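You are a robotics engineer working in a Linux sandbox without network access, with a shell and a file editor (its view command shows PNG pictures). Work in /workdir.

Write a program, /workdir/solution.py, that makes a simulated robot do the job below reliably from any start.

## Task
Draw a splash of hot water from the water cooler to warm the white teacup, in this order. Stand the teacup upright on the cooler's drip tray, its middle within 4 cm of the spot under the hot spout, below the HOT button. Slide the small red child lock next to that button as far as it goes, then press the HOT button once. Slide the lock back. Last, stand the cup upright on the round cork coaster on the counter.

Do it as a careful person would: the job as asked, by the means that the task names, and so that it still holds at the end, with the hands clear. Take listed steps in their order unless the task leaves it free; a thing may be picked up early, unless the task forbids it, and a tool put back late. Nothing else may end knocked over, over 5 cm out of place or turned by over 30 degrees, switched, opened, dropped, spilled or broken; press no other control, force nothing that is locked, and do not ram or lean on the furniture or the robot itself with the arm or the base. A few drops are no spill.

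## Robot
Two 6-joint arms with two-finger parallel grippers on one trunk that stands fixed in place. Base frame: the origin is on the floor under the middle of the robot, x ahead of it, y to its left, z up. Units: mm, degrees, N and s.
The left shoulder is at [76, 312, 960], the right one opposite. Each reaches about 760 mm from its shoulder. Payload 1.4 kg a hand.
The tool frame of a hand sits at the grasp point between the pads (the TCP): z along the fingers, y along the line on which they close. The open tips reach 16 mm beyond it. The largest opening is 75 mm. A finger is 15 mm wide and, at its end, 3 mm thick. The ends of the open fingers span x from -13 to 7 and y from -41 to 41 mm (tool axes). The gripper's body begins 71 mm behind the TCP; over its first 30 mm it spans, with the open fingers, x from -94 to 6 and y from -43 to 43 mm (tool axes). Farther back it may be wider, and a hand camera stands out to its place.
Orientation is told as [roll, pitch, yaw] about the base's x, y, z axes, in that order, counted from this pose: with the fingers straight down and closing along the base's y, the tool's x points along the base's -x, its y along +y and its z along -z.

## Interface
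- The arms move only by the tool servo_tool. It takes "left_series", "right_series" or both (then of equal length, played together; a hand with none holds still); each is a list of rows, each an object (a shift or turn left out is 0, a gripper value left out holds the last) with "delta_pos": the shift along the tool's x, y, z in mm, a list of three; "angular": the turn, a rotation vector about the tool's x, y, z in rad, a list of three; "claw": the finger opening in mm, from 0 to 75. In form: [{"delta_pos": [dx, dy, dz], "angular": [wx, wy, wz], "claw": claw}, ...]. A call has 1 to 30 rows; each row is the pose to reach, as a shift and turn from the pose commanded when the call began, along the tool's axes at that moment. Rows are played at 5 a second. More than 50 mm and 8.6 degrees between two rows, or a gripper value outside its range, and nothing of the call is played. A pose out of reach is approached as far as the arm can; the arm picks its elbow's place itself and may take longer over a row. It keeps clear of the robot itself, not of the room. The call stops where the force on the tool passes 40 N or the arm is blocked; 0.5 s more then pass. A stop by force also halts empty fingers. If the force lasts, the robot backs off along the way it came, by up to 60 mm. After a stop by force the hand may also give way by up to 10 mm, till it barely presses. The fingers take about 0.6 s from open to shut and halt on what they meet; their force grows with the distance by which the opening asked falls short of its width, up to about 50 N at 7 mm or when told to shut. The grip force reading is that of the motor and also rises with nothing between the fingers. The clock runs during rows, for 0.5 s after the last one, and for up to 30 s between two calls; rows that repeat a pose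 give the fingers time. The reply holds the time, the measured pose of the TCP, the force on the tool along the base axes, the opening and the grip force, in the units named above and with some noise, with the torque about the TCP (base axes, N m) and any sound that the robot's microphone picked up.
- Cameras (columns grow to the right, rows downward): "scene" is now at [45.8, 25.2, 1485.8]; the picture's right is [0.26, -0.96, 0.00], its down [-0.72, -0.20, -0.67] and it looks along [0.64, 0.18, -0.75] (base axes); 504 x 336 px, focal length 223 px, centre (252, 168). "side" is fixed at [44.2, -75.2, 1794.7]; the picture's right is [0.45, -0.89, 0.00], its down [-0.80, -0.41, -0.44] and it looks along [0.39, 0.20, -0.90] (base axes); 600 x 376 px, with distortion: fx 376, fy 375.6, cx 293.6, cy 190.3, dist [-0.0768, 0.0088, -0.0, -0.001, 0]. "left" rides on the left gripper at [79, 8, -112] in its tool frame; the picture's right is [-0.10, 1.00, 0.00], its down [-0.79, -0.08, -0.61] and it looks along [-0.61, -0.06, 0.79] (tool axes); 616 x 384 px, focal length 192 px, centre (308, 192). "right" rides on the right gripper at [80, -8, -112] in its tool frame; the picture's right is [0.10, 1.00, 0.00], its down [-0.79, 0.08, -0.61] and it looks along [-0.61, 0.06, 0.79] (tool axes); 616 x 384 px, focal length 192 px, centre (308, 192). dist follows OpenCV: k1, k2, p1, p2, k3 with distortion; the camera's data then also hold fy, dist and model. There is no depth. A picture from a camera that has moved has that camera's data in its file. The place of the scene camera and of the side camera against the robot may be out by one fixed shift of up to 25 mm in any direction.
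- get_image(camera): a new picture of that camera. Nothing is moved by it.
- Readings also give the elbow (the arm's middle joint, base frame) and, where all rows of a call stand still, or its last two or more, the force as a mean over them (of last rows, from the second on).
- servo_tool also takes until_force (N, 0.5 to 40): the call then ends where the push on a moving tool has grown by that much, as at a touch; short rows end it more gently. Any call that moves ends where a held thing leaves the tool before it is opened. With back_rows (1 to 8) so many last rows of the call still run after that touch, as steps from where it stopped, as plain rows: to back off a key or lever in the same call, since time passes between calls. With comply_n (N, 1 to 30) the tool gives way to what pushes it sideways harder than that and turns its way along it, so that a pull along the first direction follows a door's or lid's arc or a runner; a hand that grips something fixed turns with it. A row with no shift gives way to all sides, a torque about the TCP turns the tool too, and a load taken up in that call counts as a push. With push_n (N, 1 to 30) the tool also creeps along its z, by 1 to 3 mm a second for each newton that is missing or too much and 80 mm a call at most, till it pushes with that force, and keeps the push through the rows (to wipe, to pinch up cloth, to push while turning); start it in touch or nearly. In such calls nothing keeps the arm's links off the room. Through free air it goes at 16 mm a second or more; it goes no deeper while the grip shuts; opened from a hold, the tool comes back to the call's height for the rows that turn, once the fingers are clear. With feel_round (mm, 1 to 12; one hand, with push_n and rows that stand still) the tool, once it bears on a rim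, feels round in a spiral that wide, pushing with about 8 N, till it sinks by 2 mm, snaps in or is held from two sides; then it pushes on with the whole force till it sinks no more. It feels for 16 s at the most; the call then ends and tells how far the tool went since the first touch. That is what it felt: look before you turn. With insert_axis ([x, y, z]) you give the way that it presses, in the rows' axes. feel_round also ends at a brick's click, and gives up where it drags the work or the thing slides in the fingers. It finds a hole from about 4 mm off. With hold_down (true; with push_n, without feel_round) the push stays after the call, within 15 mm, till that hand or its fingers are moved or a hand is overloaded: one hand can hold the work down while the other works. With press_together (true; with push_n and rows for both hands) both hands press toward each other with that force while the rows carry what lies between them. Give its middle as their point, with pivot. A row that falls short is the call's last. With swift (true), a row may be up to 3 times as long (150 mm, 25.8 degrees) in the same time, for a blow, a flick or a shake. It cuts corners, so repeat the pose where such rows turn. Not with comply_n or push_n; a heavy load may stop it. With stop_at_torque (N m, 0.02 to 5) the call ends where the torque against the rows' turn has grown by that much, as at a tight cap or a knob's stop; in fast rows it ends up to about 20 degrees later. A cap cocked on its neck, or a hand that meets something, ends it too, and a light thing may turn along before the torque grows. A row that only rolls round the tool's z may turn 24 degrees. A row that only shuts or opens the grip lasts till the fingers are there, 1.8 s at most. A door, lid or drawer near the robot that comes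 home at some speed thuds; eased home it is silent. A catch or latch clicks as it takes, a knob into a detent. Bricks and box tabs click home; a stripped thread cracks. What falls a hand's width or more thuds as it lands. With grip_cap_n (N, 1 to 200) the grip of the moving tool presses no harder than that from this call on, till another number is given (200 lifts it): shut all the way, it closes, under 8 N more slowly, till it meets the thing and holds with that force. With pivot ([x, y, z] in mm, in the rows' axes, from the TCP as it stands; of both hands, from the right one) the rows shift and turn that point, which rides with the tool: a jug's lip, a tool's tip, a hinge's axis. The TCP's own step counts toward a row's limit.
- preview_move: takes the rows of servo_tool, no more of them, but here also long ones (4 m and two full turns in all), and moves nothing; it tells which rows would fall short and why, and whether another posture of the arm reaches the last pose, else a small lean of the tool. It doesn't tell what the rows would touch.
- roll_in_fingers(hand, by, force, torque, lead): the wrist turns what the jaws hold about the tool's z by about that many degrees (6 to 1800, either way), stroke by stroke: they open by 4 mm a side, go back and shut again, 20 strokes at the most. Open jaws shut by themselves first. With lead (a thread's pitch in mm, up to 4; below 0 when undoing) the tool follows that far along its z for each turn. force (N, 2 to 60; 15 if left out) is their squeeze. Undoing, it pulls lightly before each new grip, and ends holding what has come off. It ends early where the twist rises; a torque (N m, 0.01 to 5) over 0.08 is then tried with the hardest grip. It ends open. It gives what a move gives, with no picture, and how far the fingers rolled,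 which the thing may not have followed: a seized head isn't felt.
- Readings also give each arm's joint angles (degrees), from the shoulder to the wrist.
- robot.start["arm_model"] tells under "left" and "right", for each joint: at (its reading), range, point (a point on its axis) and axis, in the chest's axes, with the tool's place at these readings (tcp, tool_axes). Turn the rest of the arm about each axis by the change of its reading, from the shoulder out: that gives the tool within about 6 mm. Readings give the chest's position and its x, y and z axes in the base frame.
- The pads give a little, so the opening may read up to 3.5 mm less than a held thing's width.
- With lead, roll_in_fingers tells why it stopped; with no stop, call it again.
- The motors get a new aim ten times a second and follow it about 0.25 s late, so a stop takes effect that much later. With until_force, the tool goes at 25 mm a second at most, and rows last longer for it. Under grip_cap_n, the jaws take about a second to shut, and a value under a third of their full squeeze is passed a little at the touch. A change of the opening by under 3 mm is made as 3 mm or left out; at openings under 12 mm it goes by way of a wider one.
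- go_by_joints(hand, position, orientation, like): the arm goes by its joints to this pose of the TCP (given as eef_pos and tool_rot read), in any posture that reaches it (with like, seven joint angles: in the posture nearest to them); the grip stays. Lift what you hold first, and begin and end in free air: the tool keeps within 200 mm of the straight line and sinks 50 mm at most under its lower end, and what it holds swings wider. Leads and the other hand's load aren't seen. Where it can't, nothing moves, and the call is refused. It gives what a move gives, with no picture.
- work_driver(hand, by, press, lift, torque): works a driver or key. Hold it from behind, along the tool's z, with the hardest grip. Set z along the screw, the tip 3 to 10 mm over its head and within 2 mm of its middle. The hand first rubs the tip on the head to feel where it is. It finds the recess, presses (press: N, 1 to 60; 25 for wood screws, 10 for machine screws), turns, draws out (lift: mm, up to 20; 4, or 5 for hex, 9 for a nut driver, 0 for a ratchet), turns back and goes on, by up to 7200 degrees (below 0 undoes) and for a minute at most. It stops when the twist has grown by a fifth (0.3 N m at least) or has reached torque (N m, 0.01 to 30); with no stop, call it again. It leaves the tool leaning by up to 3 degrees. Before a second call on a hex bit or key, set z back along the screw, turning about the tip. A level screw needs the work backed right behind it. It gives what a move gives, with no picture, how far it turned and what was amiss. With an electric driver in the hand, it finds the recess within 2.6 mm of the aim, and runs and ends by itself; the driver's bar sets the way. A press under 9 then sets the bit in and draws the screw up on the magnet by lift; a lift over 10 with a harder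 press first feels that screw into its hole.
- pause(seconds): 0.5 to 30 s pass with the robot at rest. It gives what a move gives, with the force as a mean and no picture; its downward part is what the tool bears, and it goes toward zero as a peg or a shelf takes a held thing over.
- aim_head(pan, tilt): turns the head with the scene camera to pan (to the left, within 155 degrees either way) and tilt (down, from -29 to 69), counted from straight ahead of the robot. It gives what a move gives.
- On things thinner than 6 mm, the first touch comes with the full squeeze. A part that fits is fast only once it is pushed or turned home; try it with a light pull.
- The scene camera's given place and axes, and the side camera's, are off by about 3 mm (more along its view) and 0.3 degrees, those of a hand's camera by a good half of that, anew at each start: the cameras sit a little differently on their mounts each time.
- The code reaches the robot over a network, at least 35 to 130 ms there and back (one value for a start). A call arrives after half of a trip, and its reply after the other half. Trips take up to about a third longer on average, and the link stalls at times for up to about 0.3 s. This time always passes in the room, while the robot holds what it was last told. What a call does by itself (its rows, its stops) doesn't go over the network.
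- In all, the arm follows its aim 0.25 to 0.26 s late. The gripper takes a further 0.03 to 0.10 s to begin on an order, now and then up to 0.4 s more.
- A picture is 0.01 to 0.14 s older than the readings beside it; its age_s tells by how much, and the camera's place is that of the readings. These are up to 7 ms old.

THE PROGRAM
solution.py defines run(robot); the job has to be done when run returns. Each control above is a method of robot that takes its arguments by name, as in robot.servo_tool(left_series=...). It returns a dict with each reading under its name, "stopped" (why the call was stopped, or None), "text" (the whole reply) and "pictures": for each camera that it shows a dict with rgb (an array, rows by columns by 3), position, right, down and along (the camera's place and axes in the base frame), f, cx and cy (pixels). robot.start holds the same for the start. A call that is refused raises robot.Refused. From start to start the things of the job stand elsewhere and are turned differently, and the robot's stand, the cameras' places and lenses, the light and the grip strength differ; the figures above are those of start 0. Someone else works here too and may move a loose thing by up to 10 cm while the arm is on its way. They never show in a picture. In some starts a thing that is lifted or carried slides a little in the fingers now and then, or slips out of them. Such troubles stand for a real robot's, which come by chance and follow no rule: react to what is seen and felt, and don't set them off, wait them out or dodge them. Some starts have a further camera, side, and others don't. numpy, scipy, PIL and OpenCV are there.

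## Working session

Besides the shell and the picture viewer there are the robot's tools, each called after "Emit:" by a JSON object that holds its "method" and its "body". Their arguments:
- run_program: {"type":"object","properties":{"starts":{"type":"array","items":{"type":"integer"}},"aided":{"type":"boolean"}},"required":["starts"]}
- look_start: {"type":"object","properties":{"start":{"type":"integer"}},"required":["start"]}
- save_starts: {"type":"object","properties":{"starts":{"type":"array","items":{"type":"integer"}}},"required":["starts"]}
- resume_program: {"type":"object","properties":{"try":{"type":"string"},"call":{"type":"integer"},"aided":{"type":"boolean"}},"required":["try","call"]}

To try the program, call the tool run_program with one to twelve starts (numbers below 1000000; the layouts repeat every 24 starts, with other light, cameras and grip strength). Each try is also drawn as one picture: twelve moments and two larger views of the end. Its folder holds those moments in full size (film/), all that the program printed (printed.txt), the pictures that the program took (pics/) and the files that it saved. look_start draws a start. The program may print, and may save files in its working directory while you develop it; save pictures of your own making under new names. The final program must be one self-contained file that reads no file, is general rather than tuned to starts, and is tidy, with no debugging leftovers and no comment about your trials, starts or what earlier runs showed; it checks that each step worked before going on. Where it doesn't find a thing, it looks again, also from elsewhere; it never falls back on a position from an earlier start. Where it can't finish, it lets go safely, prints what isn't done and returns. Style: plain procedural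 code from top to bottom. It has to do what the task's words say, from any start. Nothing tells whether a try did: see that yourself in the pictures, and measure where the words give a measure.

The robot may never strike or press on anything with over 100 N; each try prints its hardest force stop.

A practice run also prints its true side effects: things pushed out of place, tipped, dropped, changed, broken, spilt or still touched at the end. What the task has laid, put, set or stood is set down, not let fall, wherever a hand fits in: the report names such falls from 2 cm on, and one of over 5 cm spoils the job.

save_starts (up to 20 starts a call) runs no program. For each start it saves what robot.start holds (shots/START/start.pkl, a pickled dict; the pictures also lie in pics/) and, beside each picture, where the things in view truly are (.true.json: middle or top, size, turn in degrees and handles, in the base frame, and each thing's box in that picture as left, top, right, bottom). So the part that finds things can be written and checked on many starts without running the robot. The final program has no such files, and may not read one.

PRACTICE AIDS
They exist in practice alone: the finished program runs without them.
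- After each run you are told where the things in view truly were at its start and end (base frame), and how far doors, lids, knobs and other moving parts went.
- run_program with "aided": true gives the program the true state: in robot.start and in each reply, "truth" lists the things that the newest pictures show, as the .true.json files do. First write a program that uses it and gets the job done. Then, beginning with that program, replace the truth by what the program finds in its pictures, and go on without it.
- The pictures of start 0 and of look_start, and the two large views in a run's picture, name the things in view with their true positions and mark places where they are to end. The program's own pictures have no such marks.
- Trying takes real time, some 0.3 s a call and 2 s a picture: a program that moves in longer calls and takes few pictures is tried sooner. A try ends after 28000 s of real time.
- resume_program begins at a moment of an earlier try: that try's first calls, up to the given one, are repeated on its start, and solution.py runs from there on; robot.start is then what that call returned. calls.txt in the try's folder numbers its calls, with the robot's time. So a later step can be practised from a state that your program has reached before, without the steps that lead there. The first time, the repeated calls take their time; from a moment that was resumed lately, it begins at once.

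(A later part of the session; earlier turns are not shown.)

```bash
cd /workdir && for s in 1027 1031; do echo "== $s"; ls runs/035_start$s runs/035_start$s/film; cat runs/035_start$s/printed.txt; wc -l runs/035_start$s/calls.txt; done; cut -c1-200 runs/035_start1031/calls.txt | sed -n 60,260p
```

```text
== 1027
runs/035_start1027:
calls.txt
film
film.png
pics
printed.txt
solution.py

runs/035_start1027/film:
00_0s.png
01_20s.png
02_54s.png
03_77s.png
04_102s.png
05_131s.png
06_181s.png
07_224s.png
08_275s.png
09_315s.png
10_411s.png
11_460s.png
Trouble: the cup slipped out of the fingers.
Trouble: the right hand did not see the cup.
Trouble: the right hand did not see the cup.
Trouble: the right hand did not see the cup.
Trouble: the right hand did not see the cup.
Trouble: the right hand did not see the cup.
Not done: stand the cup on the coaster
401 runs/035_start1027/calls.txt
== 1031
runs/035_start1031:
calls.txt
film
film.png
pics
printed.txt
solution.py

runs/035_start1031/film:
00_0s.png
01_16s.png
02_50s.png
03_72s.png
04_111s.png
05_139s.png
06_192s.png
07_230s.png
08_309s.png
09_361s.png
10_443s.png
11_479s.png
Trouble: the cup slipped out of the fingers.
Trouble: the right hand did not see the cup.
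Trouble: the right hand did not see the cup.
Trouble: the right hand did not see the cup.
Trouble: the right hand did not see the cup.
Trouble: the right hand did not see the cup.
Not done: stand the cup on the coaster
384 runs/035_start1031/calls.txt
60 81.8 s servo_tool
61 83.6 s servo_tool
62 84.6 s servo_tool
63 85.7 s servo_tool
64 86.5 s servo_tool
65 88.4 s servo_tool
66 89.9 s servo_tool
67 91.1 s servo_tool
68 92.2 s servo_tool
69 93.3 s servo_tool
70 98.3 s servo_tool
71 101.4 s servo_tool
72 103.2 s servo_tool
73 103.4 s get_image
74 104.6 s servo_tool
75 104.8 s get_image
76 106.8 s servo_tool
77 107.0 s get_image
78 108.2 s servo_tool
79 109.1 s servo_tool
80 109.9 s servo_tool
81 110.9 s servo_tool
82 111.8 s servo_tool
83 112.6 s servo_tool
84 113.5 s servo_tool
85 114.4 s servo_tool
86 115.2 s servo_tool
87 116.1 s servo_tool
88 116.9 s servo_tool
89 117.8 s servo_tool
90 119.5 s servo_tool
91 120.9 s servo_tool
92 122.5 s servo_tool
93 123.4 s servo_tool
94 123.5 s get_image
95 125.3 s servo_tool
96 126.8 s servo_tool
97 129.0 s servo_tool
98 130.7 s servo_tool
99 132.3 s servo_tool
100 133.2 s servo_tool
101 133.3 s get_image
102 134.8 s servo_tool
103 135.7 s servo_tool
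104 136.5 s servo_tool
105 137.4 s servo_tool
106 138.6 s servo_tool
107 139.7 s servo_tool
108 140.6 s servo_tool
109 141.4 s servo_tool
110 142.3 s servo_tool
111 143.1 s servo_tool
112 144.0 s servo_tool
113 144.8 s servo_tool
114 145.7 s servo_tool
115 146.6 s servo_tool
116 148.2 s servo_tool
117 149.1 s servo_tool
118 149.9 s servo_tool
119 150.8 s servo_tool
120 151.6 s servo_tool
121 152.5 s servo_tool
122 153.3 s servo_tool
123 154.2 s servo_tool
124 155.0 s servo_tool
125 155.9 s servo_tool
126 156.7 s servo_tool
127 157.6 s servo_tool
128 158.4 s servo_tool
129 159.3 s servo_tool
130 160.2 s servo_tool
131 161.0 s servo_tool
132 162.7 s servo_tool
133 164.0 s servo_tool
134 165.4 s servo_tool
135 166.5 s servo_tool
136 166.6 s get_image
137 168.1 s servo_tool
138 169.0 s servo_tool
139 169.1 s get_image
140 171.0 s servo_tool
141 172.9 s servo_tool
142 173.7 s servo_tool
143 175.2 s servo_tool
144 176.1 s servo_tool
145 176.9 s servo_tool
146 177.8 s servo_tool
147 178.6 s servo_tool
148 179.5 s servo_tool
149 180.4 s servo_tool
150 181.2 s servo_tool
151 182.1 s servo_tool
152 183.3 s servo_tool
153 185.0 s servo_tool
154 186.2 s servo_tool
155 186.4 s get_image
156 187.7 s servo_tool
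157 188.6 s servo_tool
158 189.4 s servo_tool
159 190.4 s servo_tool
160 191.6 s servo_tool
161 192.5 s servo_tool
162 193.3 s servo_tool
163 194.2 s servo_tool
164 195.0 s servo_tool
165 195.9 s servo_tool
166 196.7 s servo_tool
167 197.6 s servo_tool
168 198.5 s servo_tool
169 199.3 s servo_tool
170 201.0 s servo_tool
171 201.8 s servo_tool
172 202.7 s servo_tool
173 203.6 s servo_tool
174 204.4 s servo_tool
175 205.3 s servo_tool
176 206.3 s servo_tool
177 207.2 s servo_tool
178 208.1 s servo_tool
179 208.9 s servo_tool
180 209.8 s servo_tool
181 210.7 s servo_tool
182 211.5 s servo_tool
183 212.3 s servo_tool
184 213.2 s servo_tool
185 214.1 s servo_tool
186 215.7 s servo_tool
187 217.0 s servo_tool
188 218.4 s servo_tool
189 219.7 s servo_tool
190 219.8 s get_image
191 220.7 s servo_tool
192 223.0 s servo_tool
193 225.2 s servo_tool
194 227.2 s servo_tool
195 228.4 s aim_head
196 229.5 s pause
197 229.7 s get_image
198 231.8 s servo_tool
199 233.6 s servo_tool
200 235.1 s servo_tool
201 237.3 s servo_tool
202 238.8 s servo_tool
203 240.5 s servo_tool
204 241.7 s servo_tool
205 242.6 s servo_tool
206 242.7 s get_image
207 245.0 s servo_tool
208 246.5 s servo_tool
209 247.3 s servo_tool
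210 248.4 s servo_tool
211 249.2 s servo_tool
212 251.1 s servo_tool
213 252.6 s servo_tool
214 254.0 s servo_tool
215 255.1 s servo_tool
216 256.1 s servo_tool
217 257.8 s servo_tool
218 259.5 s servo_tool
219 261.2 s servo_tool
220 262.2 s servo_tool
221 263.9 s servo_tool
222 264.7 s servo_tool
223 265.9 s servo_tool
224 268.2 s servo_tool
225 269.8 s servo_tool
226 271.9 s servo_tool
227 273.9 s servo_tool
228 274.8 s servo_tool
229 275.7 s servo_tool
230 277.1 s aim_head
231 278.2 s pause
232 278.4 s get_image
233 280.5 s servo_tool
234 282.3 s servo_tool
235 283.8 s servo_tool
236 286.0 s servo_tool
237 287.5 s servo_tool
238 289.3 s servo_tool
239 290.6 s servo_tool
240 291.4 s servo_tool
241 291.6 s get_image
242 293.2 s servo_tool
243 293.3 s get_image
244 294.9 s servo_tool
245 295.0 s get_image
246 296.7 s servo_tool
247 297.5 s servo_tool
248 297.7 s get_image
249 299.4 s servo_tool
250 299.6 s get_image
251 301.7 s servo_tool
252 302.5 s servo_tool
253 304.0 s servo_tool
254 305.7 s servo_tool
255 307.0 s servo_tool
256 309.4 s servo_tool
257 311.0 s servo_tool
258 313.1 s servo_tool
259 315.1 s servo_tool
260 316.0 s servo_tool
```

```bash
cd /workdir && cat dev/traycheck.py; ls runs/035_start1031/pics | head -60
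```

```text
import sys,glob,json,cv2,numpy as np
sys.path.insert(0,'/workdir'); import importlib.util
sp=importlib.util.spec_from_file_location('s','/workdir/dev/final_v1.py');S=importlib.util.module_from_spec(sp);sp.loader.exec_module(S)
from types import SimpleNamespace as N
tiles=[];ends=[]
for run in sorted(glob.glob('runs/'+sys.argv[1])):
    js=sorted(glob.glob(run+'/pics/*.json'))
    metas=[(j,json.load(open(j))) for j in js if 'true' not in j and ('right' in j or 'left' in j) and '/000_' not in j]
    low=[i for i,(j,m) in enumerate(metas) if m['position'][2]<720]
    k=next(b for a,b in zip(low,low[1:]) if b-a>2)   # first low picture after the panel work
    j,m=metas[k]
    rgb=cv2.imread(j[:-4]+'png')[...,::-1].copy()
    class R:
        def get_image(s,camera): return {'pictures':{camera:dict(m,rgb=rgb)}}
    pic=S.picture(N(robot=R()),'right')
    spot=np.array([286.,-753,662]) if m['position'][1]<-450 else np.array([585.,-230 if m['position'][1]<-215 else -180,662])
    f=S.find_cup(pic,S.places_round(spot),40)
    print(run[-4:],'cup axis - spot',np.round(f.top-spot),'quality',round(f.quality,2))
    t=cv2.rotate(rgb[40:220,170:450,::-1].copy(),cv2.ROTATE_180);cv2.putText(t,run[-4:],(4,16),0,.55,(0,255,255),1);tiles.append(t)
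    e=cv2.imread(sorted(glob.glob(run+'/film/*'))[-1]) if False else cv2.imread(run+'/film.png')[400:600,960:1280]
    e=cv2.resize(e,(280,175));cv2.putText(e,run[-4:],(200,16),0,.55,(0,255,255),1);ends.append(e)
while len(tiles)%4: tiles.append(0*tiles[0]);ends.append(0*ends[0])
g=lambda T:np.vstack([np.hstack(T[i:i+4]) for i in range(0,len(T),4)])
cv2.imwrite('view/tray.png',np.vstack([g(tiles),g(ends)]))
000_left.json
000_left.png
000_right.json
000_right.png
000_scene.json
000_scene.png
000_side.json
000_side.png
009_scene.json
009_scene.png
016_right.json
016_right.png
024_scene.json
024_scene.png
029_left.json
029_left.png
032_left.json
032_left.png
061_left.json
061_left.png
072_right.json
072_right.png
089_right.json
089_right.png
092_right.json
092_right.png
094_right.json
094_right.png
114_right.json
114_right.png
122_right.json
122_right.png
161_right.json
161_right.png
164_right.json
164_right.png
182_right.json
182_right.png
220_right.json
220_right.png
228_scene.json
228_scene.png
238_right.json
238_right.png
266_scene.json
266_scene.png
275_right.json
275_right.png
278_right.json
278_right.png
280_right.json
280_right.png
283_right.json
283_right.png
285_right.json
285_right.png
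300_scene.json
300_scene.png
309_right.json
309_right.png
```

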